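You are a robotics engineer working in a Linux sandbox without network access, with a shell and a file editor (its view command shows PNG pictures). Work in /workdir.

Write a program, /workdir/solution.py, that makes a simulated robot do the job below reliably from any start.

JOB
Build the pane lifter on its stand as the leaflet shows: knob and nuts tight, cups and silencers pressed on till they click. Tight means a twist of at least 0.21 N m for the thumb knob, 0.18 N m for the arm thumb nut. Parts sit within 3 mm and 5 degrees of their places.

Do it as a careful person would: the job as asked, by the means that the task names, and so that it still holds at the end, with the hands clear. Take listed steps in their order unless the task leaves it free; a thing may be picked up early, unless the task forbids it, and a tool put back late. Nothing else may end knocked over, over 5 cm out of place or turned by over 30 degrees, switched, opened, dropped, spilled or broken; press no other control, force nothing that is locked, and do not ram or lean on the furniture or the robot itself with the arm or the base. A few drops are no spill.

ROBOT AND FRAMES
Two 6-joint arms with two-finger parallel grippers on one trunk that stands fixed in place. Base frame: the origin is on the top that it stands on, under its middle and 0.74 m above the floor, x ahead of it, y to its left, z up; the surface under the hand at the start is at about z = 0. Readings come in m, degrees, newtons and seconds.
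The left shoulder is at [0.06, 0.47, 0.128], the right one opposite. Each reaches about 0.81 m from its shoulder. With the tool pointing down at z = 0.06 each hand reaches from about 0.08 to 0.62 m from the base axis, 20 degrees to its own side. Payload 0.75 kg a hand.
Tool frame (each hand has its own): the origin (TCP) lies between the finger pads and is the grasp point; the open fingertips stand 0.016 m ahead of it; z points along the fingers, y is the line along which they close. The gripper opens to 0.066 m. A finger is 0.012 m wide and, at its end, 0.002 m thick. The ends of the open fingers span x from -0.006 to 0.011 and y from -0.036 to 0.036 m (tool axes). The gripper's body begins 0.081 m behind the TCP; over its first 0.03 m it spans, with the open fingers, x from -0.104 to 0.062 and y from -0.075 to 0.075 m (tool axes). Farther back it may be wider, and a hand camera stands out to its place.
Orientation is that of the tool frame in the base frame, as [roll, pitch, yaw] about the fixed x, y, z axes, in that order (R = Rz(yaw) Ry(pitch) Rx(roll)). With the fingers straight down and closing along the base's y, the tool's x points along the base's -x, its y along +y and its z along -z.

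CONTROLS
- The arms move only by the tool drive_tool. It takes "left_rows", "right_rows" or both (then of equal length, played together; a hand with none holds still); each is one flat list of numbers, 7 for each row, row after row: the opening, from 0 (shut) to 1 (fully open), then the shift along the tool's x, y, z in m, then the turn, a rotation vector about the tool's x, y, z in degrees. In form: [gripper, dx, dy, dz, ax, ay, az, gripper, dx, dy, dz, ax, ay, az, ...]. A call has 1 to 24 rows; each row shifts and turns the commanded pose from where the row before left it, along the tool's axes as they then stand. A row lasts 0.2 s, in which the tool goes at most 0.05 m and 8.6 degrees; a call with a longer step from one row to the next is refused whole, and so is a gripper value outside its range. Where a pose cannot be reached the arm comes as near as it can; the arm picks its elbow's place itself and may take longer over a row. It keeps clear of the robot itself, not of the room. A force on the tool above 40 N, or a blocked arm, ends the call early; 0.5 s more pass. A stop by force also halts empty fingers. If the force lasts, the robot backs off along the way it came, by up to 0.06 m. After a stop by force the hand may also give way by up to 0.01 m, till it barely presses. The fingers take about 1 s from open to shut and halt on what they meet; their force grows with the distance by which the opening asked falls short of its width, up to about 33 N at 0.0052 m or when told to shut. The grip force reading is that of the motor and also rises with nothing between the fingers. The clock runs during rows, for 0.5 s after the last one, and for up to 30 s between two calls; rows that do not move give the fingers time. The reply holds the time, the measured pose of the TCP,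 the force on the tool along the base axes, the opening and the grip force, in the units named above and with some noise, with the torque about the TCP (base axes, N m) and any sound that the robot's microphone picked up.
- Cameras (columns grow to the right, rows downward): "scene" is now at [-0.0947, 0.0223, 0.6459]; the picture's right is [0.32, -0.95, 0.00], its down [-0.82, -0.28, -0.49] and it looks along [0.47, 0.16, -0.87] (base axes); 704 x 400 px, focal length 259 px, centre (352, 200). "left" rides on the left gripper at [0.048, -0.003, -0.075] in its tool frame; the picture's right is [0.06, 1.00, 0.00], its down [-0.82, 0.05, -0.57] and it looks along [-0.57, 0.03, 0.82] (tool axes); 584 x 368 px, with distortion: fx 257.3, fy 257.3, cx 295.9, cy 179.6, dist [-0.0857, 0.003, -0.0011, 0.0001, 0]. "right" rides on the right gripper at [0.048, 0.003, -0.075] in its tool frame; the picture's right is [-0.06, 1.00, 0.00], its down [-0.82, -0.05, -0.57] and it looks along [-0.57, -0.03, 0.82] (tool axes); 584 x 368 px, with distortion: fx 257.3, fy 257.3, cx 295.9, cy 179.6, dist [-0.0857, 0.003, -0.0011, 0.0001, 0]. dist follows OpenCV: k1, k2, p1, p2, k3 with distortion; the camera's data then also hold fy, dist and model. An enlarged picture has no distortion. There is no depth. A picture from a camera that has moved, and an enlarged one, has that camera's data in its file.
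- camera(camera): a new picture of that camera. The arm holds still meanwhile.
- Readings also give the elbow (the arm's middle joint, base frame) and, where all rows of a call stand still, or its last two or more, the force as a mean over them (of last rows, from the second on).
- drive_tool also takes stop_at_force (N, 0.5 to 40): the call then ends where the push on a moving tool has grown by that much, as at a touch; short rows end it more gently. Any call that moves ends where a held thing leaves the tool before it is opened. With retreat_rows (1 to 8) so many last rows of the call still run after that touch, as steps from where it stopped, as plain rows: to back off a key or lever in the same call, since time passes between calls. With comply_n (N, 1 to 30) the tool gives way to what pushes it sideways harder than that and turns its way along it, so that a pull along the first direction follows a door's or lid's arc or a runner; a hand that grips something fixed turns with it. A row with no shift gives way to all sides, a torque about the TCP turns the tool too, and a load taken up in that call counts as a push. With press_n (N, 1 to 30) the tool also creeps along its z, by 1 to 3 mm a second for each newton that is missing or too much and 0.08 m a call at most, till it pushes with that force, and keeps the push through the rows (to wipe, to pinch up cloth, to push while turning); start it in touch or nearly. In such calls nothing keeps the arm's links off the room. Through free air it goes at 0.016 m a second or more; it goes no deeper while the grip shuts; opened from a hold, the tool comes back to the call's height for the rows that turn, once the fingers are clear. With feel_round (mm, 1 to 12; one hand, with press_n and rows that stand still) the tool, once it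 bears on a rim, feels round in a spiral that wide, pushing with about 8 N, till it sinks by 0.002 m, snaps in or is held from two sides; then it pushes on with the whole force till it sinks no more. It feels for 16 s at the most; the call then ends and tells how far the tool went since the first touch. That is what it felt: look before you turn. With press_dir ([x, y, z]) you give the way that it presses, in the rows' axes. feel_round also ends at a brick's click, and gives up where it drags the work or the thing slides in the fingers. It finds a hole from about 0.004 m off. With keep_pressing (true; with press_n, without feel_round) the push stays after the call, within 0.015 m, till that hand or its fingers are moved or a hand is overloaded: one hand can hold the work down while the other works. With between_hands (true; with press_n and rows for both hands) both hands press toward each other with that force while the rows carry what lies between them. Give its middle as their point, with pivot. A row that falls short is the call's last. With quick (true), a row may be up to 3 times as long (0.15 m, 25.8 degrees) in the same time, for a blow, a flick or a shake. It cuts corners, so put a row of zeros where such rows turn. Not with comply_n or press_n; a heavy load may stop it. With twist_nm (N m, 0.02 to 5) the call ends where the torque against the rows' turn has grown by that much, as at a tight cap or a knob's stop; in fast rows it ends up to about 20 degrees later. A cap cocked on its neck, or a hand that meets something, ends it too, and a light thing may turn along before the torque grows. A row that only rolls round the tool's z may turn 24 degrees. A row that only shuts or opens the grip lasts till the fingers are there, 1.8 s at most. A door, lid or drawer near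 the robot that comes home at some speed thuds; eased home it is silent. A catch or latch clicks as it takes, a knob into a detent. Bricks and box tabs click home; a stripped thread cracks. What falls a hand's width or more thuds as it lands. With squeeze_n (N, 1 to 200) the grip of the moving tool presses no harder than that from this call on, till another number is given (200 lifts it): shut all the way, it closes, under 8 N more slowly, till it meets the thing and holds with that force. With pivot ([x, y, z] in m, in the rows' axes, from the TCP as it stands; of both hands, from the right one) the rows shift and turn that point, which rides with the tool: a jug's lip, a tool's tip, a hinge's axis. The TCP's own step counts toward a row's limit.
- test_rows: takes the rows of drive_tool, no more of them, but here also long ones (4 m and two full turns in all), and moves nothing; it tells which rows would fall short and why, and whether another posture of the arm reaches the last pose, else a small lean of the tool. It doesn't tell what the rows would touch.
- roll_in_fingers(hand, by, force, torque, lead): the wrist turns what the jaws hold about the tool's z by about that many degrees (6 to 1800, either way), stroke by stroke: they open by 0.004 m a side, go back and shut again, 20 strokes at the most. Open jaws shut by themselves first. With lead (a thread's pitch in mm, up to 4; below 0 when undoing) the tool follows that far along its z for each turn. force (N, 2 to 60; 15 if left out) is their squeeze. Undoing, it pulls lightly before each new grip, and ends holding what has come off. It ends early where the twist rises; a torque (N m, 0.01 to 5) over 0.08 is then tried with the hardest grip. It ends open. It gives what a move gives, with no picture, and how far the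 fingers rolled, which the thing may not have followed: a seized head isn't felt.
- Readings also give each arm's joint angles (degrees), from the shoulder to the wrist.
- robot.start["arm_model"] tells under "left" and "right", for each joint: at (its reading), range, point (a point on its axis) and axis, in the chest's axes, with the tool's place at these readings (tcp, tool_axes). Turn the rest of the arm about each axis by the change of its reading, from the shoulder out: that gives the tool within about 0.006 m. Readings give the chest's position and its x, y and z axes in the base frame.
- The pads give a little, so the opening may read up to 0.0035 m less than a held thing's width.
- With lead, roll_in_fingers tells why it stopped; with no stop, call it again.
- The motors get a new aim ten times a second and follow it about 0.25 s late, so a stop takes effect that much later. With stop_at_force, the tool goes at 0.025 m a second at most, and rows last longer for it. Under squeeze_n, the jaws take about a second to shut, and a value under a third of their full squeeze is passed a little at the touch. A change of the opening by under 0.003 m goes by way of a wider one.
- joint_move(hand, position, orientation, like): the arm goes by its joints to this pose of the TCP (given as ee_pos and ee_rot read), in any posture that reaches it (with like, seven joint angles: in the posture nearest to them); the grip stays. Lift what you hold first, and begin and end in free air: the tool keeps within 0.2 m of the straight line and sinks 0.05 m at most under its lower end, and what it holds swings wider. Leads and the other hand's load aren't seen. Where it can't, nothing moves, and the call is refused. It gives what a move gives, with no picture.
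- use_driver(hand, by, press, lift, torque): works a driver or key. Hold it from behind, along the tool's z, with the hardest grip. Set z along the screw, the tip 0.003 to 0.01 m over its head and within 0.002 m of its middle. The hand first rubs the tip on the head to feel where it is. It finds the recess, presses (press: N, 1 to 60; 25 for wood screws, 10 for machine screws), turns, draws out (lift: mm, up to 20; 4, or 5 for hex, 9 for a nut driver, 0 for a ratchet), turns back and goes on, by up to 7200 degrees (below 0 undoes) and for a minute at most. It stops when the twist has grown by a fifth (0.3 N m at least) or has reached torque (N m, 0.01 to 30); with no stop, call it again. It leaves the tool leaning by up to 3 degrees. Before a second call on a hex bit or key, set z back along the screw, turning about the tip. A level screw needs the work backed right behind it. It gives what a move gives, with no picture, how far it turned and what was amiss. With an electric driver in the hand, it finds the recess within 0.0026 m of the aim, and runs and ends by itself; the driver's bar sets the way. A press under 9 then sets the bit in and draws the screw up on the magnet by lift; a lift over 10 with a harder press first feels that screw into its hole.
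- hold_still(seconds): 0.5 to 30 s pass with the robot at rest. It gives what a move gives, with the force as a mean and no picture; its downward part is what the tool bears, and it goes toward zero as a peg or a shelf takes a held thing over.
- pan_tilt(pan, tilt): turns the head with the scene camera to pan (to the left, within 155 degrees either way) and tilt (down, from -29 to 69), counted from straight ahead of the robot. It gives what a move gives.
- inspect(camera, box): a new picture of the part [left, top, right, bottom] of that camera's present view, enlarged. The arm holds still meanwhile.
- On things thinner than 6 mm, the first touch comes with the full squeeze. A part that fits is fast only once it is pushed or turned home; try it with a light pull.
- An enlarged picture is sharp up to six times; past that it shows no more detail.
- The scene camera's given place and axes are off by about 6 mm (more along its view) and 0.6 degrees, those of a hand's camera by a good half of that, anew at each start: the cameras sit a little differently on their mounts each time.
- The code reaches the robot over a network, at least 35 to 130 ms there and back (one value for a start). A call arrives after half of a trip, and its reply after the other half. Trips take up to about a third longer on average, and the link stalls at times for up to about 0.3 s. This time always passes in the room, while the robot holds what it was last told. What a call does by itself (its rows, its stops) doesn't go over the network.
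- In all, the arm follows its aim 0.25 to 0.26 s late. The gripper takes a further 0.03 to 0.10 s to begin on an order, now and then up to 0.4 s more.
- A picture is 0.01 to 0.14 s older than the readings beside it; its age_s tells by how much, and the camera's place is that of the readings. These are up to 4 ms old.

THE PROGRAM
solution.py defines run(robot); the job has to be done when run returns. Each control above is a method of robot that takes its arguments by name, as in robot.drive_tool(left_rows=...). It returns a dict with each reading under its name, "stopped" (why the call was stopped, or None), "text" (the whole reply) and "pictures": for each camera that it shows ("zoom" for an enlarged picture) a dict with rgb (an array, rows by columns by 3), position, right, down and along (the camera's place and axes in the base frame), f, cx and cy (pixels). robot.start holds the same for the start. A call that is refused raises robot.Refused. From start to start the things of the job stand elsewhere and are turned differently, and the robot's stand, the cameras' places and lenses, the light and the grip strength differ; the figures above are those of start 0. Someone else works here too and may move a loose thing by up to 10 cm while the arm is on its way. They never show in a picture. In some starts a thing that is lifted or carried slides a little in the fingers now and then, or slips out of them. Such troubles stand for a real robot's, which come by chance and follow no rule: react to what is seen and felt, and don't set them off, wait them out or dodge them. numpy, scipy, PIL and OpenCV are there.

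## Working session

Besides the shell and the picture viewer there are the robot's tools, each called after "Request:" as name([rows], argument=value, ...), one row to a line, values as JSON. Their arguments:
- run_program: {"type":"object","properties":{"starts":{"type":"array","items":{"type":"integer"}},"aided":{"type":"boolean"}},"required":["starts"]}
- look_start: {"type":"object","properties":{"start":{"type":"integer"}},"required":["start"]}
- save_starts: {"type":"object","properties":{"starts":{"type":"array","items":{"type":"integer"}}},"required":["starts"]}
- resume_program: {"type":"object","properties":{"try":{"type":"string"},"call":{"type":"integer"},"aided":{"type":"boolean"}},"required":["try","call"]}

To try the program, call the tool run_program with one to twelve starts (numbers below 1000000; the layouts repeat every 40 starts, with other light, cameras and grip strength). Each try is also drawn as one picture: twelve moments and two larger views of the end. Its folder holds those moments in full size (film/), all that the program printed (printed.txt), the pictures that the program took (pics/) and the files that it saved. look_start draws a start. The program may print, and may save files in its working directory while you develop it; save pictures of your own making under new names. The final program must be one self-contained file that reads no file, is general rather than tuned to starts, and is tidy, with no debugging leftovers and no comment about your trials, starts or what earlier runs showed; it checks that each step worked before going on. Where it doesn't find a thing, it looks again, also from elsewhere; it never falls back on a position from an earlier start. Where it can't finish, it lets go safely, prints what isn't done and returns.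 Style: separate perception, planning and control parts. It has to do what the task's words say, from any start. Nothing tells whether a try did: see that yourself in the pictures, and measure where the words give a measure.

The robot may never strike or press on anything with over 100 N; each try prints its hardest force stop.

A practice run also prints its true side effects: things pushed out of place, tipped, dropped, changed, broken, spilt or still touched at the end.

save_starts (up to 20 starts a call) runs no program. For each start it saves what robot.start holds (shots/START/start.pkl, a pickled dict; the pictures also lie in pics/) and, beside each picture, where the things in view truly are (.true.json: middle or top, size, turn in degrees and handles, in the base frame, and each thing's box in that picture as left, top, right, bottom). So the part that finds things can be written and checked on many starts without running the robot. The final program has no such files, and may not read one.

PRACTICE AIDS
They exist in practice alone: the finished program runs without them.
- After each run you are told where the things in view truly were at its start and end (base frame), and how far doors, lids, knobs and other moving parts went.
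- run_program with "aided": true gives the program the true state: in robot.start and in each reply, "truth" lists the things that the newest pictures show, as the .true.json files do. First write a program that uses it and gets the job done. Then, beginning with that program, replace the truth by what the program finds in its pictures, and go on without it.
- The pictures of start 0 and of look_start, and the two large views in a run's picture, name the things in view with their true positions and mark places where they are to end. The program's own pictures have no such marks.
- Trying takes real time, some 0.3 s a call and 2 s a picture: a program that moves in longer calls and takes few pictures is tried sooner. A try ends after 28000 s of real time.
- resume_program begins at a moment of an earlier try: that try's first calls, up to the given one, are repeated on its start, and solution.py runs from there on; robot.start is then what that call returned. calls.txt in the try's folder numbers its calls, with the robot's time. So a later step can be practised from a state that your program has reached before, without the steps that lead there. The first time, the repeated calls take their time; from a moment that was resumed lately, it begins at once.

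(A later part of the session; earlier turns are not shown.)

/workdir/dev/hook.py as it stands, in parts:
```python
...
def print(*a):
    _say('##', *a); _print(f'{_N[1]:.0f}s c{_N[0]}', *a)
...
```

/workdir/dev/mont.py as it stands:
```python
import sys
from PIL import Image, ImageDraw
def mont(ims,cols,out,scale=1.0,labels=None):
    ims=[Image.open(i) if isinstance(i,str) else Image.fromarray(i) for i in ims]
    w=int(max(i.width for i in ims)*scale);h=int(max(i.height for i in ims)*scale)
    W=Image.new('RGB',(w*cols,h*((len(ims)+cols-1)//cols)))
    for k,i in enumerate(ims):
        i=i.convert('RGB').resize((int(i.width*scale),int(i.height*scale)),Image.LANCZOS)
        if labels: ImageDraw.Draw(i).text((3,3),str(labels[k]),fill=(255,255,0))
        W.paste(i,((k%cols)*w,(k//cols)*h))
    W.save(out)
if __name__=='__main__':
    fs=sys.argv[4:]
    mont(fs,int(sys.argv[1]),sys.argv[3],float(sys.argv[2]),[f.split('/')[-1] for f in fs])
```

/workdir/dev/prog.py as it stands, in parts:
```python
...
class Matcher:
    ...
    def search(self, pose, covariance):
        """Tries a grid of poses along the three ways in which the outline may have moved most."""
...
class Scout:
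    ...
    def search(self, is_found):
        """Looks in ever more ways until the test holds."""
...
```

```bash
cd /workdir; cat parts/c_vision.py | sed -n 200,364p
```

```text
    def share(self, mask, pose, points):
        """The share of the points that fall on a mask, or None where most of them are hidden."""
        shown = self.visible(pose, points)
        if shown.mean() < 0.3:
            return None
        columns, rows = np.round(self.view.project(apply(pose, points[shown]))).astype(int).T
        return mask[rows, columns].mean()


@dataclass
class Sighting:
    kind: Kind
    rest: str
    pose: np.ndarray          # in the base frame
    score: float
    match: Match = None


class Finder:
    """Finds things that lie on the table: patches of colour are compared with each kind's outline, then its edges."""

    SURE, LIKELY = 1.33, 1.05

    def __init__(self, view, camera, screens):
        self.view, self.camera, self.screens = view, camera, screens
        self.to_camera = inverse(camera)
        self.taken = np.zeros(view.size[::-1], np.uint8)
        for shape, pose, _ in screens:
            view.paint(self.taken, shape.solids, pose)

    def masks(self):
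        """The masks of each colour. Dark things are also taken alone, and parted where they only touch."""
        free = cv2.dilate(self.taken, np.ones((3, 3), np.uint8)) == 0
        neutral, dark = self.view.colours["neutral"], self.view.shade < -0.6
        pixel = self.camera[2, 3] / self.view.focal / max(-self.camera[2, 2], 0.5)
        masks = [(colour, mask, 0) for colour, mask in self.view.colours.items()]
        masks += [("neutral", neutral & ~dark, 0), ("neutral", neutral & dark, 0), ("neutral", neutral & dark, 20 * MM),
                  ("yellow", self.view.colours["yellow"], 12 * MM)]
        for colour, mask, neck in masks:
            disc = cv2.getStructuringElement(cv2.MORPH_ELLIPSE, (int(np.clip(neck / pixel / 2, 1, 20)) * 2 + 1,) * 2)
            yield colour, cv2.morphologyEx((mask & free).astype(np.uint8), cv2.MORPH_OPEN, disc)

    def patches(self):
        """Connected patches of one colour with table around them, as (colour, corner, mask)."""
        for colour, mask in self.masks():
            _, labels, boxes, _ = cv2.connectedComponentsWithStats(mask)
            for label, (left, top, width, height, area) in enumerate(boxes[1:], 1):
                low, high = np.array([left, top]), np.array([left + width, top + height])
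                if area < 40 or low.min() < 1 or np.any(high >= self.view.size):
                    continue
                border = max(width, height) // 2 + 4
                low, high = np.maximum(low - border, 0), high + border
                window = np.s_[low[1]:high[1], low[0]:high[0]]
                patch = (labels[window] == label).astype(np.uint8)
                cv2.drawContours(patch, cv2.findContours(patch, cv2.RETR_EXTERNAL, cv2.CHAIN_APPROX_SIMPLE)[0], -1, 1, -1)
                around = cv2.dilate(patch, np.ones((9, 9), np.uint8)) > patch
                if self.view.table[window][around].mean() > 0.3 and self.taken[window][patch > 0].mean() < 0.5:
                    yield colour, low, patch

    def overlap(self, kind, pose, corner, patch):
        """How well the kind's outline covers the patch. Its bare metal may mirror the table, so that does not count."""
        pose = self.to_camera @ pose
        painted = self.view.paint(np.zeros_like(patch), kind.shape.solids[:kind.painted], pose, corner)
        bare = self.view.paint(np.zeros_like(patch), kind.shape.solids[kind.painted:], pose, corner) & patch
        return ((painted | bare) & patch).sum() / (painted | patch).sum()

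    def best_outline(self, kind, rest, corner, patch):
        """The place and turn in which the kind, resting that way, covers the patch best."""
        pixels = np.argwhere(patch)[:, ::-1] + corner
        middle = apply(kind.rests[rest], kind.middle)
        spots = self.view.on_level(self.camera, pixels[::len(pixels) // 200 + 1], middle[2])
        size = math.sqrt(len(pixels)) / self.view.focal * np.linalg.norm(spots.mean(0) - self.camera[:3, 3])
        if not 0.4 < size / kind.radius < 2.6:
            return None
        way = np.linalg.eigh(np.cov(spots[:, :2].T))[1][:, 1]
        upright = abs(kind.rests[rest][2, 2]) > 0.99
        turns = np.arange(1 if upright and kind.is_round else 6 if upright else 12) * math.pi / 6
        turns = turns + math.atan2(way[1], way[0])
        if kind is STAND:
            turns = wrap(turns, math.pi)      # its label faces the robot
        poses = [flat(*spots.mean(0)[:2], 0, yaw) @ kind.rests[rest] for yaw in turns]
        return max((Sighting(kind, rest, pose, self.overlap(kind, pose, corner, patch)) for pose in poses),
                   key=lambda sighting: sighting.score)

    def confirm(self, sighting, corner, patch):
        """Fits the sighting's edges and scores it by outline, edges and brightness."""
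        kind = sighting.kind
        pixel = np.linalg.norm(sighting.pose[:3, 3] - self.camera[:3, 3]) / self.view.focal / MM
        slack = pixel + 0.06 * kind.radius / MM
        covariance = table_scatter(kind.rests[sighting.rest], (slack, slack, 0.3), (0.5, 0.5, 6))
        sighting.match = Matcher(self.view, kind.shape, self.screens).fit(self.to_camera @ sighting.pose, covariance)
        if sighting.match is None:
            sighting.score = 0
            return sighting
        sighting.pose = self.camera @ sighting.match.pose
        sighting.score = (sighting.match.quality + 0.6 * self.overlap(kind, sighting.pose, corner, patch)
                          + 0.12 * (sighting.rest == "upright"))
        return sighting

    def name(self, kinds, corner, patch):
        """The best sighting for a patch. Other rests are tried only where nothing upright fits it well."""
        shade = np.median(self.view.shade[tuple((np.argwhere(patch) + corner[::-1]).T)])
        kinds = [kind for kind in kinds if kind.shade[0] - 0.15 < shade < kind.shade[1] + 0.15]
        best = Sighting(None, None, None, 0.0)
        for upright in (True, False):
            guesses = [self.best_outline(kind, rest, corner, patch)
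                       for kind in kinds for rest in kind.rests if (rest == "upright") == upright]
            guesses = sorted((guess for guess in guesses if guess and guess.score > 0.45), key=lambda guess: -guess.score)
            best = max([best] + [self.confirm(guess, corner, patch) for guess in guesses[:6]], key=lambda one: one.score)
            if best.score > self.SURE:
                break
        return best

    def find(self, kinds, wanted):
        """Sightings of the given kinds whose places pass the test `wanted`."""
        found, unsure = [], []

        def claim(sighting):
            outline = self.view.paint(np.zeros_like(self.taken), sighting.kind.shape.solids, sighting.match.pose)
            if self.taken[outline > 0].mean() < 0.4:
                self.taken |= outline
                found.append(sighting)

        for colour, corner, patch in self.patches():
            if wanted(self.view.on_level(self.camera, np.argwhere(patch).mean(0)[::-1] + corner, 10 * MM)[0]):
                sighting = self.name([kind for kind in kinds if kind.colour == colour], corner, patch)
                if sighting.score > self.SURE:
                    claim(sighting)
                elif sighting.score > self.LIKELY:
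                    unsure.append(sighting)
        for sighting in sorted(unsure, key=lambda one: -one.score):
            claim(sighting)
        return found

    def find_leaflet(self):
        """Tries places for the leaflet's foot, which has paper above it and table before and beside it."""
        along = np.linspace(-0.195, 0.195, 12)
        on_paper = [(0.006, y, 0.012) for y in along] + [(0.015, y, 0.03) for y in (-0.2, 0.2)] * 2
        on_table = [(-0.012, y, 0) for y in along] + [(x, y, 0) for x in (0.005, 0.015, 0.025) for y in (-0.23, 0.23)]
        paper = self.view.colours["neutral"] & (self.view.shade > -0.2)
        places = np.mgrid[0.2:0.8:0.01, -0.45:0.45:0.01, 0:1].reshape(3, -1).T
        best = Sighting(LEAFLET, "upright", np.eye(4), 0.0)
        for yaw in np.arange(-24, 25, 3) * DEGREE:
            votes = []
            for marks, mask in ((on_paper, paper), (on_table, self.view.table)):
                pixels = self.view.project(apply(self.to_camera, places[:, None] + apply(flat(0, 0, 0, yaw), marks)))
                pixels = np.clip(np.round(pixels).astype(int), 0, self.view.size - 1)
                votes.append(mask[pixels[..., 1], pixels[..., 0]].mean(1))
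            scores = votes[0] * votes[1]
            if scores.max() > best.score:
                best.pose, best.score = flat(*places[scores.argmax()], yaw), scores.max()
        if best.score > 0.6:
            covariance = scatter(np.array([8, 8, 0.5]), np.array([0.5, 3, 2]))
            best.match = Matcher(self.view, LEAFLET.shape, self.screens).fit(self.to_camera @ best.pose, covariance)
        if best.match is None:
            return None
        best.pose = self.camera @ best.match.pose
        return best


def table_scatter(rest, shift, spin):
    """The covariance, in its own axes, of a thing that rests that way and may shift and turn in the table's axes."""
    back = adjoint(inverse(rest))
    return back @ scatter(np.array(shift), np.array(spin)) @ back.T
```

```bash
cd /workdir; sed -n 86,112p runs/037_start17/log.txt | cut -c1-170; ls runs/037_start17/ov | sed -n 45,75p | tr '\n' ' '; cd runs/037_start17/ov; python3 /workdir/dev/mont.py 3 1 /tmp/m.png 0165.jpg 0170.jpg 0176.jpg 0182.jpg 0191.jpg 0195.jpg 2>&1 | tail -1
```

```text
244s c161 DONE main beam aside 1.0 h 0.7 ang 0.5
244s c161 PICK ejector upright left [241.  345.3  11. ] lean 15  cpu 45
250s c163  look l F1.00 eje0.98 arm0.64 arm0.95 cup0.86 
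253s c167  look l F0.96 eje0.93 arm0.66 
254s c168  reach 0.7/0.3
258s c171 MOUNT ejector left [310.9  79.1  62.3]
259s c172 STOP stopped in row 1 (left hand): the held thing left the tool; the commanded pose is now the measured one
259s c172 ## Setback: the left arm was stopped: stopped in row 1 (left hand): the held thing left the tool; the commanded pose is now the measured one
260s c173  forget ejector held [242.4 344.   59.1]
262s c176  look l arm0.81 arm0.81 sta0.78 cup0.95 
262s c176  add ejector upright [239.7 368.6]
262s c176 PICK ejector upright left [239.7 368.6  11.2] lean 30  cpu 47
265s c178  look l F1.00 arm0.70 eje0.52 arm0.89 
268s c182  look l F0.99 eje0.53 arm0.61 
270s c184  reach 0.7/0.4 0.6/-0.0
273s c187 MOUNT ejector left [310.8  79.1  62.3]
287s c191  look l eje*0.50 sta1.00 cup0.73 kno0.88 held [ 4.6  0.  12.3] -29.1 rx0.1 w31.6
290s c194  reach 0.9/-1.3 0.4/-0.2
290s c195  look l eje*0.52 sta1.00 kno0.93 held [ 4.7  0.1 12.3] -28.9 rx0.1 w31.6
294s c199  reach 1.1/-0.8 0.8/-1.8 1.0/-1.9 0.4/-1.5
298s c203  lower 36.0 -> 8.0: 0.3/-0.4 0.7/1.6 1.0/3.6 0.9/3.5 aside 1.0 h 33.6 ang 0.6 v [ 0.8 -0.6] F [-4.6, 2.5, 5.4]
303s c204  rub 1.8 d [ 0.6 -0.3  0.3] F [1.6, -0.7, 11.0]
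308s c205  rub 3.0 d [ 0.1 -0.   0.1] F [1.6, -3.7, 8.9]
312s c209  reach 0.4/-2.3 0.9/-1.9 0.1/-0.6
312s c210  look l eje*0.51 sta1.00 kno0.94 held [ 4.7  0.1 12.2] -28.9 rx0.2 w31.6
315s c213  reach 0.8/-0.5 0.7/-1.6 0.4/-0.6
318s c217  lower 36.0 -> 8.0: 0.3/-0.4 0.3/1.5 1.6/3.3 1.8/3.3 aside 2.0 h 33.4 ang 0.6 v [ 1.6 -0.8] F [2.1, -2.6, 12.9]
0191.jpg 0195.jpg 0210.jpg 0224.jpg 0237.jpg 0249.jpg 0264.jpg 0278.jpg 0292.jpg 0307.jpg 0309.jpg 0312.jpg 0326.jpg 0340.jpg 0355.jpg 0366.jpg 0381.jpg 0394.jpg 0407.jpg 0419.jpg 0421.jpg 0422.jpg 0433.jpg 0436.jpg 0440.jpg 0441.jpg 0448.jpg 0451.jpg 0461.jpg 0471.jpg 0484.jpg FileNotFoundError: [Errno 2] No such file or directory: '0165.jpg'
```

```bash
cd /workdir/runs/037_start17/ov; python3 /workdir/dev/mont.py 3 1 /tmp/m.png 0167.jpg 0176.jpg 0178.jpg 0182.jpg 0191.jpg 0195.jpg 2>&1 | tail -1
```

```text
(no output)
```

View /tmp/m.png

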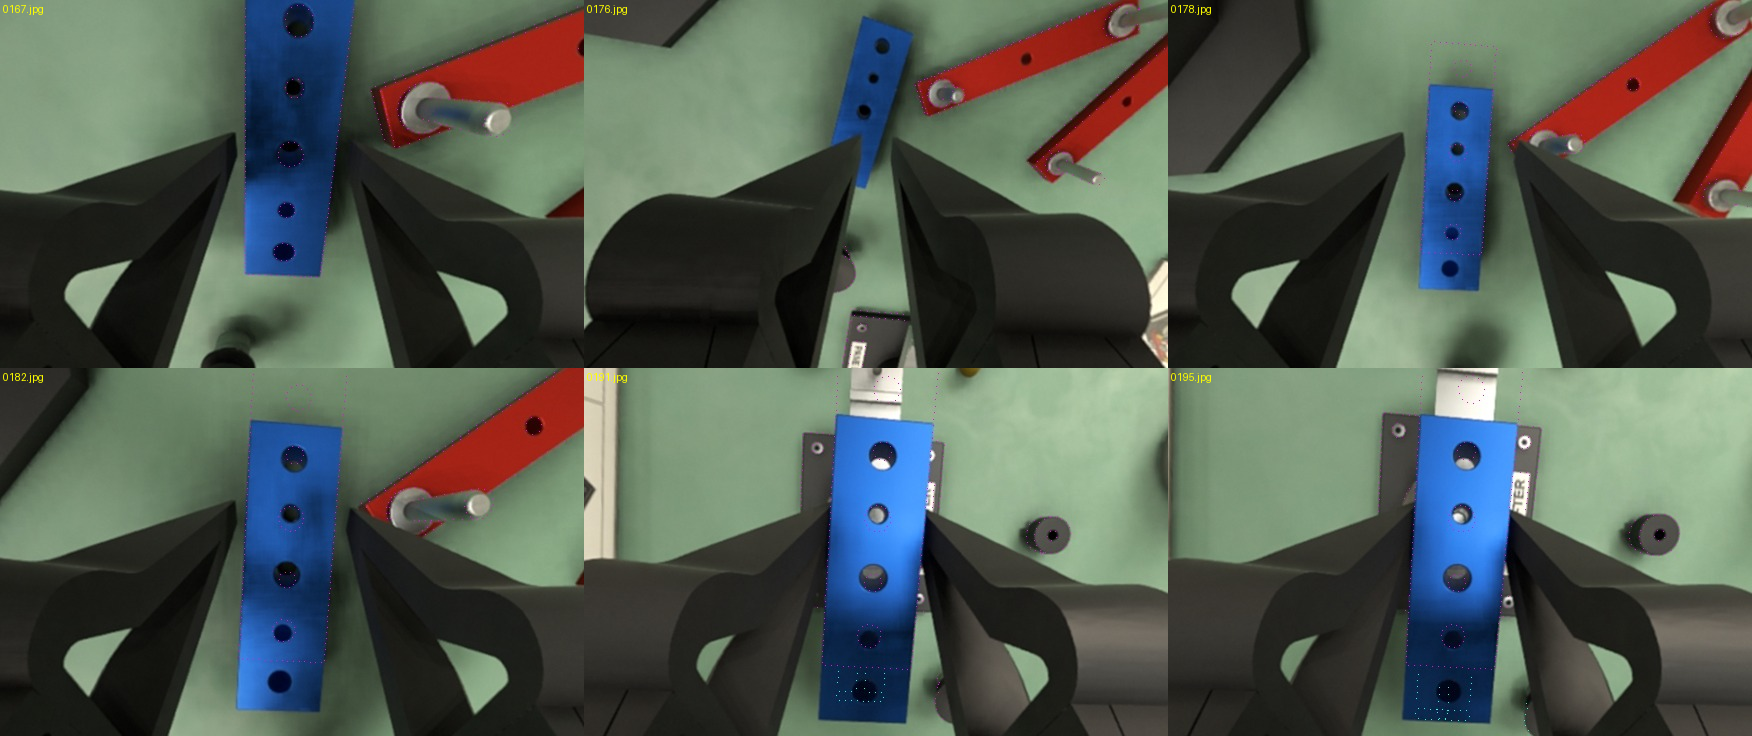

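```bash
cd /workdir; grep -l "left the tool" runs/*/calls.txt runs/*/log.txt runs/*/printed.txt 2>/dev/null; for f in runs/03[3-7]*/log.txt; do echo $f $(grep -c PICK $f) $(grep -c "STOP.*left the tool" $f) $(grep -c "slipped" $f); done
cat > dev/q1.py <<'E'
import re,glob,collections,numpy as np
Q=collections.defaultdict(list); H=collections.defaultdict(list)
for f in sorted(glob.glob('/workdir/runs/03[67]*/log.txt')):
    L=open(f).read().splitlines(); k=None
    for l in L:
        m=re.search(r'PICK (.*?) (upright|lying|edge|inverted)',l)
        if m: k=m.group(1).split()[-1][:3]; n=0; continue
        if ' look' in l:
            h=re.search(r'(\w{3})\*(\d\.\d\d)',l)
            if h: H[h.group(1)].append(float(h.group(2)))
            if k and n<2:
                q=[float(x) for x in re.findall(k+r'(\d\.\d\d)',l)]
                Q[k,n].append(max(q,default=0)); n+=1
for k in sorted(Q): print(k,len(Q[k]),np.sort(Q[k])[:8],np.median(Q[k]))
for k in sorted(H): print('held',k,len(H[k]),np.percentile(H[k],[0,2,5,10,25,50]))
E
python3 dev/q1.py
```

```text
runs/037_start17/log.txt
runs/037_start19/log.txt
runs/037_start49/log.txt
runs/019_start1/printed.txt
runs/023_start1/printed.txt
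runs/037_start17/printed.txt
runs/037_start19/printed.txt
runs/037_start49/printed.txt
runs/033_start0/log.txt 9 0 0
runs/033_start11/log.txt 17 0 0
runs/033_start18/log.txt 29 0 0
runs/033_start8/log.txt 11 0 0
runs/036_start1/log.txt 1 0 0
runs/036_start10/log.txt 1 0 0
runs/036_start12/log.txt 2 0 0
runs/036_start2/log.txt 27 0 0
runs/036_start3/log.txt 3 0 0
runs/036_start4/log.txt 19 0 0
runs/036_start5/log.txt 20 0 0
runs/036_start6/log.txt 20 0 0
runs/036_start7/log.txt 15 0 0
runs/036_start9/log.txt 1 0 0
runs/037_start0/log.txt 23 0 0
runs/037_start12/log.txt 22 0 0
runs/037_start13/log.txt 22 0 0
runs/037_start14/log.txt 21 0 0
runs/037_start17/log.txt 12 2 0
runs/037_start19/log.txt 12 1 0
runs/037_start41/log.txt 19 0 0
runs/037_start43/log.txt 24 0 0
runs/037_start47/log.txt 19 0 0
runs/037_start49/log.txt 6 1 0
runs/037_start50/log.txt 22 0 0
runs/037_start8/log.txt 22 0 0
('arm', 0) 52 [0.5  0.57 0.68 0.7  0.71 0.72 0.72 0.73] 0.86
('arm', 1) 52 [0.   0.54 0.64 0.66 0.67 0.67 0.68 0.7 ] 0.83
('bea', 0) 18 [0.   0.63 0.71 0.81 0.82 0.86 0.87 0.87] 0.875
('bea', 1) 18 [0.63 0.73 0.83 0.83 0.85 0.85 0.88 0.88] 0.885
('cup', 0) 69 [0.   0.   0.74 0.79 0.9  0.93 0.96 0.96] 1.0
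('cup', 1) 69 [0.   0.   0.58 0.82 0.83 0.84 0.85 0.86] 0.97
('eje', 0) 20 [0.52 0.56 0.87 0.91 0.92 0.92 0.93 0.93] 0.945
('eje', 1) 20 [0.   0.53 0.85 0.86 0.86 0.87 0.87 0.87] 0.885
('kno', 0) 26 [0.   0.78 0.79 0.79 0.81 0.81 0.81 0.82] 0.835
('kno', 1) 26 [0.63 0.72 0.72 0.75 0.79 0.8  0.81 0.82] 0.85
('nut', 0) 44 [0.   0.57 0.61 0.67 0.68 0.69 0.7  0.71] 0.785
('nut', 1) 44 [0.   0.55 0.57 0.57 0.57 0.59 0.59 0.59] 0.6799999999999999
('sil', 0) 40 [0.   0.   0.78 0.79 0.8  0.81 0.82 0.85] 0.935
('sil', 1) 40 [0.   0.   0.71 0.74 0.79 0.8  0.8  0.82] 0.905
('sle', 0) 64 [0.69 0.73 0.73 0.74 0.74 0.78 0.78 0.79] 0.945
('sle', 1) 64 [0.62 0.66 0.71 0.76 0.76 0.77 0.8  0.82] 0.91
held arm 170 [0.56   0.61   0.63   0.67   0.7225 0.8   ]
held bea 73 [0.56   0.5688 0.596  0.612  0.7    0.85  ]
held cup 171 [0.54  0.58  0.625 0.71  0.88  0.92 ]
held eje 99 [0.5  0.5  0.51 0.51 0.53 0.88]
held kno 71 [0.69  0.708 0.72  0.73  0.75  0.79 ]
held nut 147 [0.63  0.64  0.72  0.736 0.78  0.83 ]
held sil 91 [0.65  0.658 0.67  0.68  0.76  0.9  ]
held sle 184 [0.67   0.7266 0.76   0.78   0.83   0.89  ]
```

```bash
cd /workdir; cat parts/c_vision.py | sed -n 1,200p
```

```text
# ======================================================================================
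# Perception: one picture
# ======================================================================================

def camera_pose(picture):
    axes = np.c_[picture["right"], picture["down"], picture["along"]]
    return frame(picture["position"], Rotation.from_matrix(axes).as_matrix())


class View:
    """A picture freed of distortion, with its colours judged against the green of the table."""

    def __init__(self, picture):
        self.given_pose = camera_pose(picture)
        self.focal = picture["f"]
        self.centre = np.array([picture["cx"], picture["cy"]]) - 0.5
        self.size = np.array(picture["rgb"].shape[1::-1])
        self.rgb = self.undistorted(picture)
        smooth = cv2.GaussianBlur(self.rgb.astype(np.float32), (0, 0), 0.8)
        logs = np.log(smooth + 6)
        cast = (logs[..., 0] + logs[..., 2]) / 2 - logs[..., 1]
        warmth = (logs[..., 0] - logs[..., 2]) / 2
        shade = logs.mean(2)
        green = (cast < -0.13) & (cast > -0.4) & (np.abs(warmth) < 0.22) & (shade > 4.1)
        if green.sum() < 200:
            green = cast <= np.quantile(cast, 0.05)
        level = np.median(shade[green])
        cast, warmth, self.shade = cast - np.median(cast[green]), warmth - np.median(warmth[green]), shade - level
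        plain = np.abs(warmth) < 0.28
        self.colours = {"red": (warmth >= 0.28) & (cast > 0.3), "yellow": (warmth >= 0.28) & (cast < 0.15),
                        "blue": warmth <= -0.28, "neutral": plain & ((cast > 0.115) | (self.shade < -0.95))}
        self.table = (np.abs(warmth) < 0.11) & ~self.colours["neutral"]
        tones = np.sqrt(smooth * (160 / math.exp(level)) + 6)
        self.tones = (2 * tones - tones.mean(2, keepdims=True)).astype(np.float32)

    def undistorted(self, picture):
        if "dist" not in picture:
            return picture["rgb"]
        ideal = np.array([[self.focal, 0, self.centre[0]], [0, self.focal, self.centre[1]], [0, 0, 1]])
        lens = ideal.copy()
        lens[1, 1] = picture.get("fy", self.focal)
        maps = cv2.initUndistortRectifyMap(lens, np.array(picture["dist"], float), None, ideal,
                                           tuple(self.size.tolist()), cv2.CV_32FC1)
        return cv2.remap(picture["rgb"], *maps, cv2.INTER_CUBIC, borderMode=cv2.BORDER_REPLICATE)

    def project(self, points):
        return points[..., :2] / np.maximum(points[..., 2:], 4 * MM) * self.focal + self.centre

    def contains(self, points, border=3):
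        pixels = self.project(points)
        return (points[:, 2] > 20 * MM) & np.all((pixels > border) & (pixels < self.size - 1 - border), axis=1)

    def on_level(self, camera, pixels, height):
        """Where the sight lines through the pixels meet a level plane."""
        rays = np.c_[(np.atleast_2d(pixels) - self.centre) / self.focal, np.ones(np.size(pixels) // 2)] @ camera[:3, :3].T
        return camera[:3, 3] + rays * (height - camera[2, 3]) / np.minimum(rays[:, 2:], -0.05)

    def motion(self, pose, points):
        """How the pixels of a shape's points move with a small step of its pose."""
        seen = apply(pose, points)
        slopes = np.zeros((len(points), 2, 3))
        slopes[:, 0, 0] = slopes[:, 1, 1] = 1
        slopes[:, :, 2] = -seen[:, :2] / seen[:, 2:]
        slopes = slopes * (self.focal / seen[:, 2, None, None]) @ pose[:3, :3]
        return np.concatenate([slopes, np.cross(points[:, None], slopes)], axis=2)

    def paint(self, mask, solids, pose, corner=(0, 0)):
        """Fills the outline of the solids in a mask whose top left pixel is the given corner of the picture."""
        for solid in solids:
            points = apply(pose, solid.corners)
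            if points[:, 2].max() > 20 * MM:
                pixels = np.clip(self.project(points) - corner, -2e4, 2e4)
                cv2.fillConvexPoly(mask, cv2.convexHull(np.round(pixels * 8).astype(np.int32)), 1, shift=3)
        return mask

    def nearest_edges(self, pixels, normals, reach):
        """The distance along each normal to the likeliest edge within reach, and how clear that edge is."""
        steps = np.arange(-math.ceil(reach) - 1, math.ceil(reach) + 1.1, 0.5)
        across = pixels[:, None] + steps[:, None] * normals[:, None]
        profile = 0
        for side in (-1.2, 0, 1.2):
            grid = (across + side * normals[:, None, ::-1] * (-1, 1)).astype(np.float32)
            profile = profile + cv2.remap(self.tones, grid, None, cv2.INTER_CUBIC, borderMode=cv2.BORDER_REPLICATE) / 3
        slope, steps = np.linalg.norm(profile[:, 2:] - profile[:, :-2], axis=2), steps[1:-1]
        peaks = np.zeros(slope.shape, bool)
        peaks[:, 1:-1] = (slope[:, 1:-1] >= slope[:, 2:]) & (slope[:, 1:-1] > slope[:, :-2])
        merit = peaks * slope / (slope + 0.8) * np.exp(-(steps / reach) ** 2)
        best = np.clip(merit.argmax(1), 1, len(steps) - 2)
        before, top, after = (slope[np.arange(len(pixels)), best + k] for k in (-1, 0, 1))
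        offsets = steps[best] + 0.25 * np.clip((before - after) / np.minimum(before - 2 * top + after, -1e-6), -1, 1)
        return offsets, peaks.any(1) * np.clip((top - 0.15) / 0.6, 0, 1)

    def edge_maps(self, low, high, blur):
        """For eight directions, how near each pixel of a window is to an edge that faces that way."""
        window = self.tones[low[1]:high[1], low[0]:high[0]]
        dx, dy = (cv2.Sobel(window, cv2.CV_32F, *order) / 8 for order in ((1, 0), (0, 1)))
        xx, xy, yy = (dx * dx).sum(2), (dx * dy).sum(2), (dy * dy).sum(2)
        maps = []
        for angle in np.arange(8) * math.pi / 8:
            cos, sin = math.cos(angle), math.sin(angle)
            energy = np.maximum(cos * cos * xx + 2 * cos * sin * xy + sin * sin * yy, 0)
            strength = (energy / (energy + 0.15) * (energy / (xx + yy + 1e-9)) ** 4).astype(np.float32)
            maps.append(cv2.GaussianBlur(cv2.dilate(strength, np.ones((blur, blur), np.uint8)), (0, 0), blur / 3))
        return np.array(maps)


@dataclass
class Match:
    pose: np.ndarray          # of the shape, in the camera's frame
    information: np.ndarray   # how sharply the edges fix a step of that pose
    pull: tuple = (0,) * 6    # and how they still pull on it
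    quality: float = 1.0      # the share of the expected edge points that were found

    def bearing(self):
        """The match without what size and foreshortening tell, which a distant camera misjudges for all things alike."""
        eye = np.r_[inverse(self.pose)[:3, 3], 0, 0, 0]
        keep = np.linalg.inv(np.eye(6) + self.information @ (np.outer(eye, eye) / 10 + scatter(0, np.array([10, 10, 0]))))
        return Match(self.pose, keep @ self.information, keep @ self.pull, self.quality)


class Matcher:
    """Lays a shape on a picture by its edges. Poses are in the camera's frame; screens are (shape, pose, margin)."""

    ENOUGH = 10

    def __init__(self, view, shape, screens=()):
        self.view, self.shape, self.screens = view, shape, screens
        self.balls = np.array([(*apply(pose, screen.ball[:3]), screen.ball[3]) for screen, pose, _ in screens]).reshape(-1, 4)

    def visible(self, pose, points):
        seen = apply(pose, points)
        shown = self.view.contains(seen)
        for (shape, place, margin), near in zip(self.screens, grazes(seen, self.balls).any(1)):
            if near and shown.any():
                back = inverse(place)
                shown[shown] = ~shape.hides(back[:3, 3], apply(back, seen[shown]), margin)
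        return shown

    def samples(self, pose, spacing=3.5):
        """Edge points of the shape that should show, their pixels and the edges' normals in the picture."""
        points, tangents = self.shape.edges(inverse(pose)[:3, 3], spacing / self.view.focal)
        shown = self.visible(pose, points)
        points, tangents = points[shown], tangents[shown]
        pixels = self.view.project(apply(pose, points))
        along = unit(self.view.project(apply(pose, points + 0.1 * MM * tangents)) - pixels)
        return points, pixels, along[:, ::-1] * (1, -1)

    def search(self, pose, covariance):
        """Tries a grid of poses along the three ways in which the outline may have moved most."""
        points, pixels, normals = self.samples(pose)
        if len(points) < self.ENOUGH:
            return None
        every = len(points) // 160 + 1
        points, pixels, normals = points[::every], pixels[::every], normals[::every]
        root = np.linalg.cholesky(covariance)
        motion = self.view.motion(pose, points).reshape(-1, 6) @ root
        _, spreads, ways = np.linalg.svd(motion, full_matrices=False)
        spreads, ways = spreads[:3] / math.sqrt(len(points)), ways[:3]
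        if spreads[0] < 1.2:
            return pose
        step = max(1.5, np.prod(np.maximum(spreads, 1.5)) ** (1 / 3) / 4, spreads[0] / 16)
        axes = [np.arange(-int(3 * spread / step), int(3 * spread / step) + 1) * step / spread for spread in spreads]
        grid = np.stack(np.meshgrid(*axes), -1).reshape(-1, 3)
        grid = grid[(grid ** 2).sum(1) < 10]
        moved = np.round(pixels.ravel() + grid @ ways @ motion.T).astype(np.int32).reshape(len(grid), -1, 2)
        moved = np.clip(moved, 0, self.view.size - 1)
        low, high = np.maximum(moved.min((0, 1)) - 4, 0), moved.max((0, 1)) + 5
        maps = self.view.edge_maps(low, high, round(step))
        facing = np.round(np.arctan2(normals[:, 1], normals[:, 0]) * 8 / math.pi).astype(int) % 8
        scores = maps[facing, moved[..., 1] - low[1], moved[..., 0] - low[0]].mean(1) - 0.006 * (grid ** 2).sum(1)
        return pose @ nudge(root @ (grid[scores.argmax()] @ ways))

    def fit(self, expected, covariance):
        """The best pose near the expected one, or None where too little of the shape shows."""
        pose = self.search(expected, covariance)
        if pose is None:
            return None
        prior = np.linalg.inv(covariance)
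        moved = math.inf
        for reach in (3, 2, 2) if pose is expected else (5, 3, 2, 2):
            if moved > 1.5:
                points, first, normals = self.samples(pose)
                if len(points) < self.ENOUGH:
                    return None
            pixels = self.view.project(apply(pose, points))
            offsets, clarity = self.view.nearest_edges(pixels, normals, reach)
            targets = pixels + normals * offsets[:, None]
            slopes = np.einsum("ni,nij->nj", normals, self.view.motion(pose, points))
            for _ in range(3):
                errors = ((targets - pixels) * normals).sum(1)
                weights = 3 / (1 + len(points) / 80) * clarity / (1 + (3 * errors / reach) ** 2) ** 2
                information = slopes.T @ (slopes * weights[:, None])
                pull = slopes.T @ (weights * errors)
                step = np.linalg.solve(information + prior, pull + prior @ difference(pose, expected))
                pose = pose @ nudge(step)
                pixels = self.view.project(apply(pose, points))
            moved = np.abs(pixels - first).max()
        quality = np.mean((np.abs(errors) < 1) & (clarity > 0.25))
        return Match(pose, information, pull - information @ step, quality)
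```

```bash
cd /workdir; grep -n -B6 -A6 "left the tool" runs/019_start1/printed.txt | cut -c1-200 | head -60; echo; grep -n -B6 -A3 "left the tool" runs/023_start1/printed.txt | cut -c1-200 | head -40; ls runs | sed 's/.*_start//' | sort -n | uniq -c | tr '\n' ';'; grep -n -i "held" runs/037_start{17,19,49}/log.txt | grep look | cut -c1-170 | head -50
```

```text
13-206 grip: c[ 4.  -1.5] z-0.6 roll-148.9 err-0.2 w30.5 g10.2 Tz-0.02
14-211 turn: c[ 4.7 -0.7] z0.2 roll149.0 err0.4 w30.2 g10.6 Tz0.02
15-219 grip: c[ 3.6 -1.6] z1.7 roll-150.3 err0.1 w31.3 g9.9 Tz0.02
16-225 turn: c[ 3.8 -0.8] z-2.1 roll148.9 err0.9 w30.3 g11.3 Tz0.02
17-STOP in row 13 (right hand): the arm was blocked [sync]
18-233 grip: c[ 2.6 -3. ] z-8.6 roll-67.1 err-4.2 w52.8 g9.9 Tz-0.81 ('stops so far', 1)
19:STOP in row 3 (right hand): the held thing left the tool [sync]
20-234 turn: c[9.1 0.5] z3.2 roll-44.9 err0.0 w37.2 g0.0 Tz-0.03 ('stops so far', 1)

12-378 grip: c[3.3 1.1] z9.8 roll175.5 err48.8 w23.8 g27.1 Tz-0.01
13-      true ([0.26, 0.126, 0.088], -166.0, 0)
14-380 turn: c[3.3 1.2] z9.9 roll175.5 err38.7 w23.8 g26.9 Tz-0.02
15-382 back: c[3.4 3.2] z10.0 roll175.5 err58.9 w40.2 g0.0 Tz-0.02
16-  reach 0.8/-9.5 2.5/2.4 4.1/-13.3
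17-397 grip: c[-10.7   0.7] z-3.5 roll-0.6 err-0.3 w18.9 g27.0 Tz-0.03
18:STOP in row 7 (left hand): the held thing left the tool [sync]
19-399 turn: c[-14.3  20.6] z-0.4 roll-113.2 err0.0 w0.0 g20.6 Tz0.02
20-      true ([0.26, 0.127, 0.088], -154.0, 0)
      5 0;     31 1;      1 2;      1 3;      3 4;      1 5;      2 6;      2 7;      3 8;      1 9;      1 10;      4 11;      2 12;      4 13;      1 14;      1 15;      1 17;      3 18;      1 19;      1 41;      1 43;      1 47;      1 49;      1 50;runs/037_start17/log.txt:43:102s c51  look l arm*0.77 arm0.82 held [ 3.1  0.  15.2] -0.8 rx0.3 w23.3
runs/037_start17/log.txt:44:102s c52  look l arm*0.78 arm0.80 held [ 3.1  0.  15.2] -0.8 rx0.3 w23.3
runs/037_start17/log.txt:53:158s c80  look r sil*0.84 hol0.60 sle0.84 held [ 3.2 -0.1 12.1] 0.5 rx-0.2 w14.5
runs/037_start17/log.txt:54:158s c81  look r sil*0.85 hol0.67 sle0.73 held [ 3.2 -0.1 12. ] 0.5 rx-0.2 w14.5
runs/037_start17/log.txt:63:188s c104  look r cup*0.98 sil0.87 cup0.91 sle0.80 held [ 4.1  0.1 -5.2] -0.2 rx-0.4 w34.3
runs/037_start17/log.txt:64:188s c105  look r cup*0.98 sil0.90 cup0.89 sle0.78 held [ 4.1  0.1 -5.2] -0.1 rx-0.5 w34.3
runs/037_start17/log.txt:73:218s c129  look l bea*0.84 sta0.94 cup0.88 kno0.90 cup0.94 cup0.95 nut0.70 held [ 4.6 -0.  11. ] 0.1 rx-0.2 w32.1
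runs/037_start17/log.txt:75:220s c132  look l bea*0.84 sta0.90 cup0.83 kno0.88 cup1.00 cup0.90 nut0.93 held [ 4.6  0.  11. ] 0.0 rx-0.2 w32.1
runs/037_start17/log.txt:80:232s c147  look l bea*0.87 sta0.79 cup0.88 cup0.89 kno0.75 sle0.94 nut0.81 held [ 4.5  0.  11. ] 0.1 rx-0.2 w32.1
runs/037_start17/log.txt:84:240s c157  look l bea*0.80 sta0.73 cup0.86 sle0.91 nut0.83 cup0.78 held [ 4.8  0.  10.9] -0.2 rx-0.2 w32.1
runs/037_start17/log.txt:102:287s c191  look l eje*0.50 sta1.00 cup0.73 kno0.88 held [ 4.6  0.  12.3] -29.1 rx0.1 w31.6
runs/037_start17/log.txt:104:290s c195  look l eje*0.52 sta1.00 kno0.93 held [ 4.7  0.1 12.3] -28.9 rx0.1 w31.6
runs/037_start17/log.txt:110:312s c210  look l eje*0.51 sta1.00 kno0.94 held [ 4.7  0.1 12.2] -28.9 rx0.2 w31.6
runs/037_start17/log.txt:116:332s c224  look l eje*0.51 sta1.00 kno0.91 held [ 4.7  0.1 12.2] -29.0 rx0.2 w31.6
runs/037_start17/log.txt:122:352s c237  look l eje*0.51 sta1.00 kno0.94 held [ 4.6  0.1 12.2] -29.0 rx0.3 w31.6
runs/037_start17/log.txt:128:371s c249  look l eje*0.53 sta1.00 cup0.92 kno0.89 held [ 4.7  0.  12.2] -28.9 rx0.3 w31.6
runs/037_start17/log.txt:134:392s c264  look l eje*0.51 sta1.00 cup0.92 kno0.91 held [ 4.7  0.  12.2] -28.9 rx0.3 w31.6
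runs/037_start17/log.txt:140:413s c278  look l eje*0.51 sta1.00 kno0.94 held [ 4.7  0.  12.2] -28.9 rx0.4 w31.6
runs/037_start17/log.txt:146:434s c292  look l eje*0.52 sta1.00 kno0.91 held [ 4.7  0.  12.2] -29.0 rx0.4 w31.6
runs/037_start17/log.txt:152:455s c307  look l eje*0.52 sta1.00 cup0.82 kno0.87 held [ 4.6  0.  12.2] -29.0 rx0.4 w31.6
runs/037_start17/log.txt:154:458s c309  look l eje*0.52 sta1.00 cup0.83 kno0.96 held [ 4.6  0.  12.3] -29.0 rx0.4 w31.6
runs/037_start17/log.txt:156:460s c312  look l eje*0.51 sta1.00 kno0.93 held [ 4.7  0.  12.3] -29.0 rx0.4 w31.6
runs/037_start17/log.txt:162:480s c326  look l eje*0.52 sta1.00 kno0.91 held [ 4.7  0.  12.3] -28.9 rx0.4 w31.6
runs/037_start17/log.txt:168:501s c340  look l eje*0.51 sta1.00 kno0.94 held [ 4.7  0.  12.2] -28.9 rx0.5 w31.6
runs/037_start17/log.txt:174:522s c355  look l eje*0.52 sta1.00 kno0.94 held [ 4.7  0.  12.2] -29.0 rx0.5 w31.6
runs/037_start17/log.txt:180:540s c366  look l eje*0.50 sta1.00 kno0.94 held [ 4.8  0.  12.1] -28.7 rx0.5 w31.6
runs/037_start17/log.txt:186:562s c381  look l eje*0.53 sta1.00 cup0.77 kno0.93 held [ 4.7  0.  12.2] -28.9 rx0.5 w31.6
runs/037_start17/log.txt:192:582s c394  look l eje*0.50 sta1.00 kno0.91 held [ 4.7 -0.  12.2] -28.9 rx0.6 w31.6
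runs/037_start17/log.txt:198:601s c407  look l eje*0.53 sta0.98 kno0.91 held [ 4.8 -0.  12.2] -28.8 rx0.6 w31.6
runs/037_start17/log.txt:204:620s c419  look l eje*0.52 sta0.97 cup0.87 kno0.93 held [ 4.7 -0.  12.2] -28.8 rx0.6 w31.7
runs/037_start17/log.txt:206:624s c421  look l eje*0.52 kno0.83 held [ 4.6 -0.  12.2] -29.4 rx0.6 w31.7
runs/037_start17/log.txt:207:624s c422  look l eje*0.52 kno0.90 held [ 4.6 -0.  12.2] -29.4 rx0.7 w31.7
runs/037_start17/log.txt:217:656s c448  look l eje*0.51 sta1.00 cup1.00 kno0.92 cup0.91 cup0.95 sle0.80 held [ 4.2  0.  11.1] -0.9 rx0.1 w31.7
runs/037_start17/log.txt:219:658s c451  look l sta0.94 cup0.83 kno0.91 cup0.96 cup0.94 sle0.91 nut0.84 held [ 4.2  0.  11.1] -0.9 rx0.1 w31.7
runs/037_start17/log.txt:225:676s c461  look l eje*0.51 sta0.96 cup0.86 kno0.90 cup0.93 cup0.94 sle1.00 held [ 4.3  0.  11. ] -0.5 rx0.1 w31.7
runs/037_start17/log.txt:231:693s c471  look l sta0.94 cup0.88 kno0.90 cup0.91 cup0.94 sle0.95 nut0.79 held [ 4.3  0.  11. ] -0.5 rx0.1 w31.7
runs/037_start17/log.txt:237:713s c484  look l sta0.97 cup0.89 kno0.90 cup0.93 cup0.94 sle1.00 nut0.80 held [ 4.3  0.  11. ] -0.5 rx0.1 w31.7
runs/037_start17/log.txt:243:733s c497  look l sta0.96 cup0.91 kno0.88 cup0.96 cup0.93 sle1.00 nut0.88 held [ 4.3  0.  11. ] -0.5 rx0.1 w31.7
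runs/037_start17/log.txt:249:753s c511  look l eje*0.50 sta0.98 cup0.92 kno0.86 cup0.98 cup0.94 sle1.00 held [ 4.5  0.  10.6] 0.2 rx0.1 w31.7
runs/037_start17/log.txt:255:772s c522  look l eje*0.52 sta0.95 cup0.84 kno0.86 cup0.91 cup0.94 sle0.95 held [ 4.4  0.  10.9] -0.3 rx0.0 w31.7
runs/037_start17/log.txt:261:790s c533  look l sta0.96 cup0.80 kno0.88 cup0.93 cup0.94 sle1.00 nut0.83 held [ 4.4  0.  10.9] -0.3 rx0.0 w31.7
runs/037_start17/log.txt:267:810s c546  look l eje*0.51 sta1.00 kno0.90 cup0.95 cup0.95 sle0.79 held [ 4.2  0.  10.9] -0.9 rx0.2 w31.7
runs/037_start17/log.txt:269:812s c548  look l sta1.00 cup0.91 kno0.90 cup0.91 cup0.81 sle0.73 held [ 4.2  0.  10.9] -0.9 rx0.2 w31.7
runs/037_start17/log.txt:270:812s c549  look l sta1.00 cup1.00 kno0.94 cup0.86 cup0.94 sle0.80 held [ 4.2  0.  10.9] -0.9 rx0.2 w31.7
runs/037_start17/log.txt:272:815s c552  look l sta1.00 kno0.91 cup1.00 cup1.00 sle0.69 held [ 4.2  0.  10.9] -0.9 rx0.2 w31.7
runs/037_start17/log.txt:274:820s c554  look l sta0.70 cup0.88 held [ 4.2  0.  10.9] -0.9 rx0.2 w31.7
runs/037_start17/log.txt:275:820s c555  look l eje*0.88 sta0.68 cup0.91 held [24.4 -0.2 11. ] 0.1 rx0.1 w31.7
runs/037_start17/log.txt:276:820s c556  look l eje*0.88 sta0.71 cup0.88 held [24.4 -0.2 11. ] 0.1 rx0.0 w31.7
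runs/037_start17/log.txt:285:852s c581  look l eje*0.88 sta1.00 cup1.00 kno0.92 cup0.91 cup0.95 sle0.73 held [ 3.8  0.  11. ] -0.3 rx0.3 w32.0
runs/037_start17/log.txt:287:854s c584  look l eje*0.85 sta0.96 cup0.85 kno0.88 cup0.96 cup0.95 sle0.96 held [ 3.9  0.  10.9] -0.3 rx0.4 w32.0
```

```bash
cd /workdir; cat parts/a_geom.py
```

```text
"""Builds the pane lifter on its stand with two arms.

Geometry and models come first, then perception (World), planning (Planner), control (Hand) and the job (Job).
Lengths are in metres and angles in radians, unless a comment says otherwise.
"""
import math
import re
from dataclasses import dataclass, field
from functools import cached_property, lru_cache, partial

import cv2
import numpy as np
from scipy.spatial import ConvexHull, cKDTree
from scipy.spatial.transform import Rotation

MM = 0.001
DEGREE = math.pi / 180
UP = np.array([0.0, 0.0, 1.0])


# ======================================================================================
# Rigid motions
# ======================================================================================

def turn(vector):
    return cv2.Rodrigues(np.array(vector, float))[0]


def turn_vector(matrix):
    sine = np.array([matrix[2, 1] - matrix[1, 2], matrix[0, 2] - matrix[2, 0], matrix[1, 0] - matrix[0, 1]]) / 2
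    angle = math.atan2(math.hypot(*sine), (matrix.trace() - 1) / 2)
    return sine / np.sinc(angle / math.pi) if angle < 3 else Rotation.from_matrix(matrix).as_rotvec()


def frame(position=(0.0, 0.0, 0.0), axes=None):
    pose = np.eye(4)
    pose[:3, 3] = position
    if axes is not None:
        pose[:3, :3] = axes
    return pose


def about_y(angle):
    cos, sin = math.cos(angle), math.sin(angle)
    return np.array([[cos, 0, sin], [0, 1, 0], [-sin, 0, cos]])


def about_z(angle):
    cos, sin = math.cos(angle), math.sin(angle)
    return np.array([[cos, -sin, 0], [sin, cos, 0], [0, 0, 1]])


def flat(x, y, z=0.0, yaw=0.0):
    return frame((x, y, z), about_z(yaw))


def downward(yaw, lean=0.0):
    """The axes of a tool that points down with its x away from a heading, then leans toward that heading."""
    return about_z(yaw) @ about_y(math.pi - lean)


def inverse(pose):
    return frame(-pose[:3, :3].T @ pose[:3, 3], pose[:3, :3].T)


def apply(pose, points):
    return np.asarray(points, float) @ pose[:3, :3].T + pose[:3, 3]


def nudge(step):
    """A pose from three shifts and a rotation vector."""
    return frame(step[:3], turn(step[3:]))


def difference(start, end):
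    """The step, in the axes of start, that leads to end."""
    change = inverse(start) @ end
    return np.r_[change[:3, 3], turn_vector(change[:3, :3])]


def adjoint(pose):
    """Carries a small step from the axes of pose into the axes around it."""
    x, y, z = pose[:3, 3]
    result = np.zeros((6, 6))
    result[:3, :3] = result[3:, 3:] = pose[:3, :3]
    result[:3, 3:] = np.array([[0, -z, y], [z, 0, -x], [-y, x, 0]]) @ pose[:3, :3]
    return result


def shifted(pose, shift):
    return frame(pose[:3, 3] + shift, pose[:3, :3])


def turned(pose, rotation, point):
    """The pose turned by a rotation matrix about a point."""
    return frame(point - rotation @ point, rotation) @ pose


def heading(pose):
    return math.atan2(pose[1, 0], pose[0, 0])


def tilt(pose):
    return math.acos(np.clip(pose[2, 2], -1, 1))


def scatter(shift, spin, point=(0.0, 0.0, 0.0)):
    """The covariance of a pose that may shift (mm, per axis) and turn about a point (degrees, per axis)."""
    spread = adjoint(frame(point)) * np.r_[np.ones(3) * shift * MM, np.ones(3) * spin * DEGREE]
    return spread @ spread.T


def wrap(angle, period=2 * np.pi):
    return (angle + period / 2) % period - period / 2


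def unit(vectors):
    return vectors / np.maximum(np.linalg.norm(vectors, axis=-1, keepdims=True), 1e-12)


# ======================================================================================
# Shapes
# ======================================================================================

class Solid:
    """A convex piece, kept as corner points and bounding planes."""

    def __init__(self, corners):
        self.corners = np.array(corners, float)
        planes = np.unique(ConvexHull(self.corners).equations.round(7), axis=0)
        self.normals, self.offsets = planes[:, :3], planes[:, 3]
        self.middle = (self.corners.min(0) + self.corners.max(0)) / 2

    def skin(self, spacing):
        """Points that cover the surface, no farther apart than the spacing."""
        points = []
        for a, b, c in self.corners[ConvexHull(self.corners).simplices]:
            count = math.ceil(max(np.linalg.norm([b - a, c - a, c - b], axis=1)) / spacing * 2)
            i, j = np.triu_indices(count + 1)
            points.append(a + (np.outer(i, b - a) + np.outer(count - j, c - a)) / count)
        points = np.vstack(points)
        kept = np.unique(np.round(points / spacing), axis=0, return_index=True)[1]
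        return np.vstack([self.corners, points[kept]])

    def hides(self, eye, rays, margin):
        """Which rays from the eye pass through this piece."""
        slope = self.normals @ rays.T
        slope[slope == 0] = 1e-12
        crossing = (margin - self.normals @ eye - self.offsets)[:, None] / slope
        return np.where(slope < 0, crossing, 0).max(0) < np.where(slope > 0, crossing, 1).min(0)


def grazes(rays, balls):
    """Which rays from the origin (columns) pass through which balls (rows), each given as x, y, z and radius."""
    dots, lengths = balls[:, :3] @ rays.T, (rays * rays).sum(1)
    along = np.clip(dots / lengths, 0, 1)
    return along * (2 * dots - along * lengths) > (balls ** 2 @ (1, 1, 1, -1))[:, None]


def spread_out(counts):
    """For so many samples on each of several edges: the edge of each sample, and how far along it lies (0 to 1)."""
    counts = counts.astype(int)
    edge = np.repeat(np.arange(len(counts)), counts)
    return edge, (np.arange(len(edge)) - (np.cumsum(counts) - counts)[edge] + 0.5) / counts[edge]


def ball_around(points):
    middle = (points.min(0) + points.max(0)) / 2
    return np.r_[middle, np.linalg.norm(points - middle, axis=1).max() + 1 * MM]


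class Shape:
    """Convex pieces with the edges that a camera can find on them. Sizes are given in mm."""

    def __init__(self):
        self.solids, self.lines, self.rings, self.cones = [], [], [], []

    def line(self, start, end):
        self.lines.append((np.array(start, float) * MM, np.array(end, float) * MM))
        return self

    def outline(self, corners):
        for start, end in zip(corners, corners[1:] + corners[:1]):
            self.line(start, end)
        return self

    def ring(self, x, y, z, radius, weight=1):
        self.rings += [np.array([x, y, z, radius]) * MM] * weight
        return self

    def hull(self, corners):
        self.solids.append(Solid(np.array(corners, float) * MM))
        return self

    def box(self, x0, x1, y0, y1, z0, z1, foot=True):
        plan = [(x0, y0), (x1, y0), (x1, y1), (x0, y1)]
        for z in (z0, z1) if foot else (z1,):
            self.outline([(x, y, z) for x, y in plan])
        return self.hull([(x, y, z) for x, y in plan for z in (z0, z1)])

    def cone(self, x, y, z0, z1, r0, r1=None, rims=(1, 1), sides=1):
        """A round piece. The edges of its two rims and of its sides count so many times in a fit."""
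        r1 = r0 if r1 is None else r1
        angles = np.linspace(0, 2 * np.pi, 20, endpoint=False)
        self.ring(x, y, z0, r0, rims[0]).ring(x, y, z1, r1, rims[1])
        self.cones += [np.array([x, y, z0, z1, r0, r1]) * MM] * sides
        return self.hull([(x + r * np.cos(a), y + r * np.sin(a), z) for z, r in ((z0, r0), (z1, r1)) for a in angles])

    @cached_property
    def corners(self):
        return np.vstack([solid.corners for solid in self.solids])

    @cached_property
    def ball(self):
        return ball_around(self.corners)

    @cached_property
    def balls(self):
        return np.array([ball_around(solid.corners) for solid in self.solids])

    def skin(self, spacing):
        return np.vstack([solid.skin(spacing) for solid in self.solids])

    def gaps(self, points):
        """How far each of the points lies outside the shape."""
        return np.min([(points @ solid.normals.T + solid.offsets).max(1) for solid in self.solids], axis=0)

    def distance(self, points, far):
        """How far the nearest of the points lies outside the shape, at most `far`."""
        points = points[np.all((points > self.corners.min(0) - far) & (points < self.corners.max(0) + far), axis=1)]
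        return self.gaps(points).min(initial=far) if len(points) else far

    def hides(self, eye, points, margin):
        """Which of the points the shape, grown by a margin, hides from the eye."""
        rays, hidden = points - eye, np.zeros(len(points), bool)
        for solid, near in zip(self.solids, grazes(rays, self.balls - np.append(eye, 0))):
            near &= ~hidden
            if near.any():
                hidden[near] = solid.hides(eye, rays[near], margin)
        return hidden

    def contours(self, eye):
        """The straight edges, and the lines along which the round sides turn away from the eye."""
        lines = list(self.lines)
        for x, y, z0, z1, r0, r1 in self.cones:
            cosine = (r0 + (r1 - r0) * (eye[2] - z0) / (z1 - z0)) / max(math.hypot(eye[0] - x, eye[1] - y), 1e-9)
            for side in (-1, 1) if abs(cosine) < 1 else ():
                angle = math.atan2(eye[1] - y, eye[0] - x) + side * math.acos(cosine)
                lines.append([(x + r * math.cos(angle), y + r * math.sin(angle), z) for z, r in ((z0, r0), (z1, r1))])
        return np.array(lines).reshape(-1, 2, 3)

    def edges(self, eye, pitch):
        """Points on the edges seen from the eye, about pitch radians apart, and the edges' directions."""
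        starts, ends = self.contours(eye).transpose(1, 0, 2)
        line, share = spread_out(np.minimum(np.linalg.norm(unit(ends - eye) - unit(starts - eye), axis=1) / pitch, 60))
        rings = np.array(self.rings).reshape(-1, 4)
        counts = np.minimum(2 * np.pi * rings[:, 3] / np.linalg.norm(rings[:, :3] - eye, axis=1) / pitch, 72)
        ring, turns = spread_out(counts * (counts >= 5))
        cos, sin = np.cos(2 * np.pi * turns), np.sin(2 * np.pi * turns)
        points = np.vstack([starts[line] + share[:, None] * (ends - starts)[line],
                            rings[ring, :3] + rings[ring, 3:] * np.array([cos, sin, 0 * cos]).T])
        tangents = np.vstack([unit(ends - starts)[line], np.array([-sin, cos, 0 * cos]).T])
        shown = ~self.hides(eye, points, -0.03 * MM)
        return points[shown], tangents[shown]


class Group:
    """Several shapes, each with its pose, whose edges are sought together."""

    def __init__(self, members):
        self.members = members

    def edges(self, eye, pitch):
        edges = [(pose, *shape.edges(apply(inverse(pose), eye), pitch)) for shape, pose in self.members]
        return (np.vstack([apply(pose, points) for pose, points, _ in edges]),
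                np.vstack([tangents @ pose[:3, :3].T for pose, _, tangents in edges]))
```

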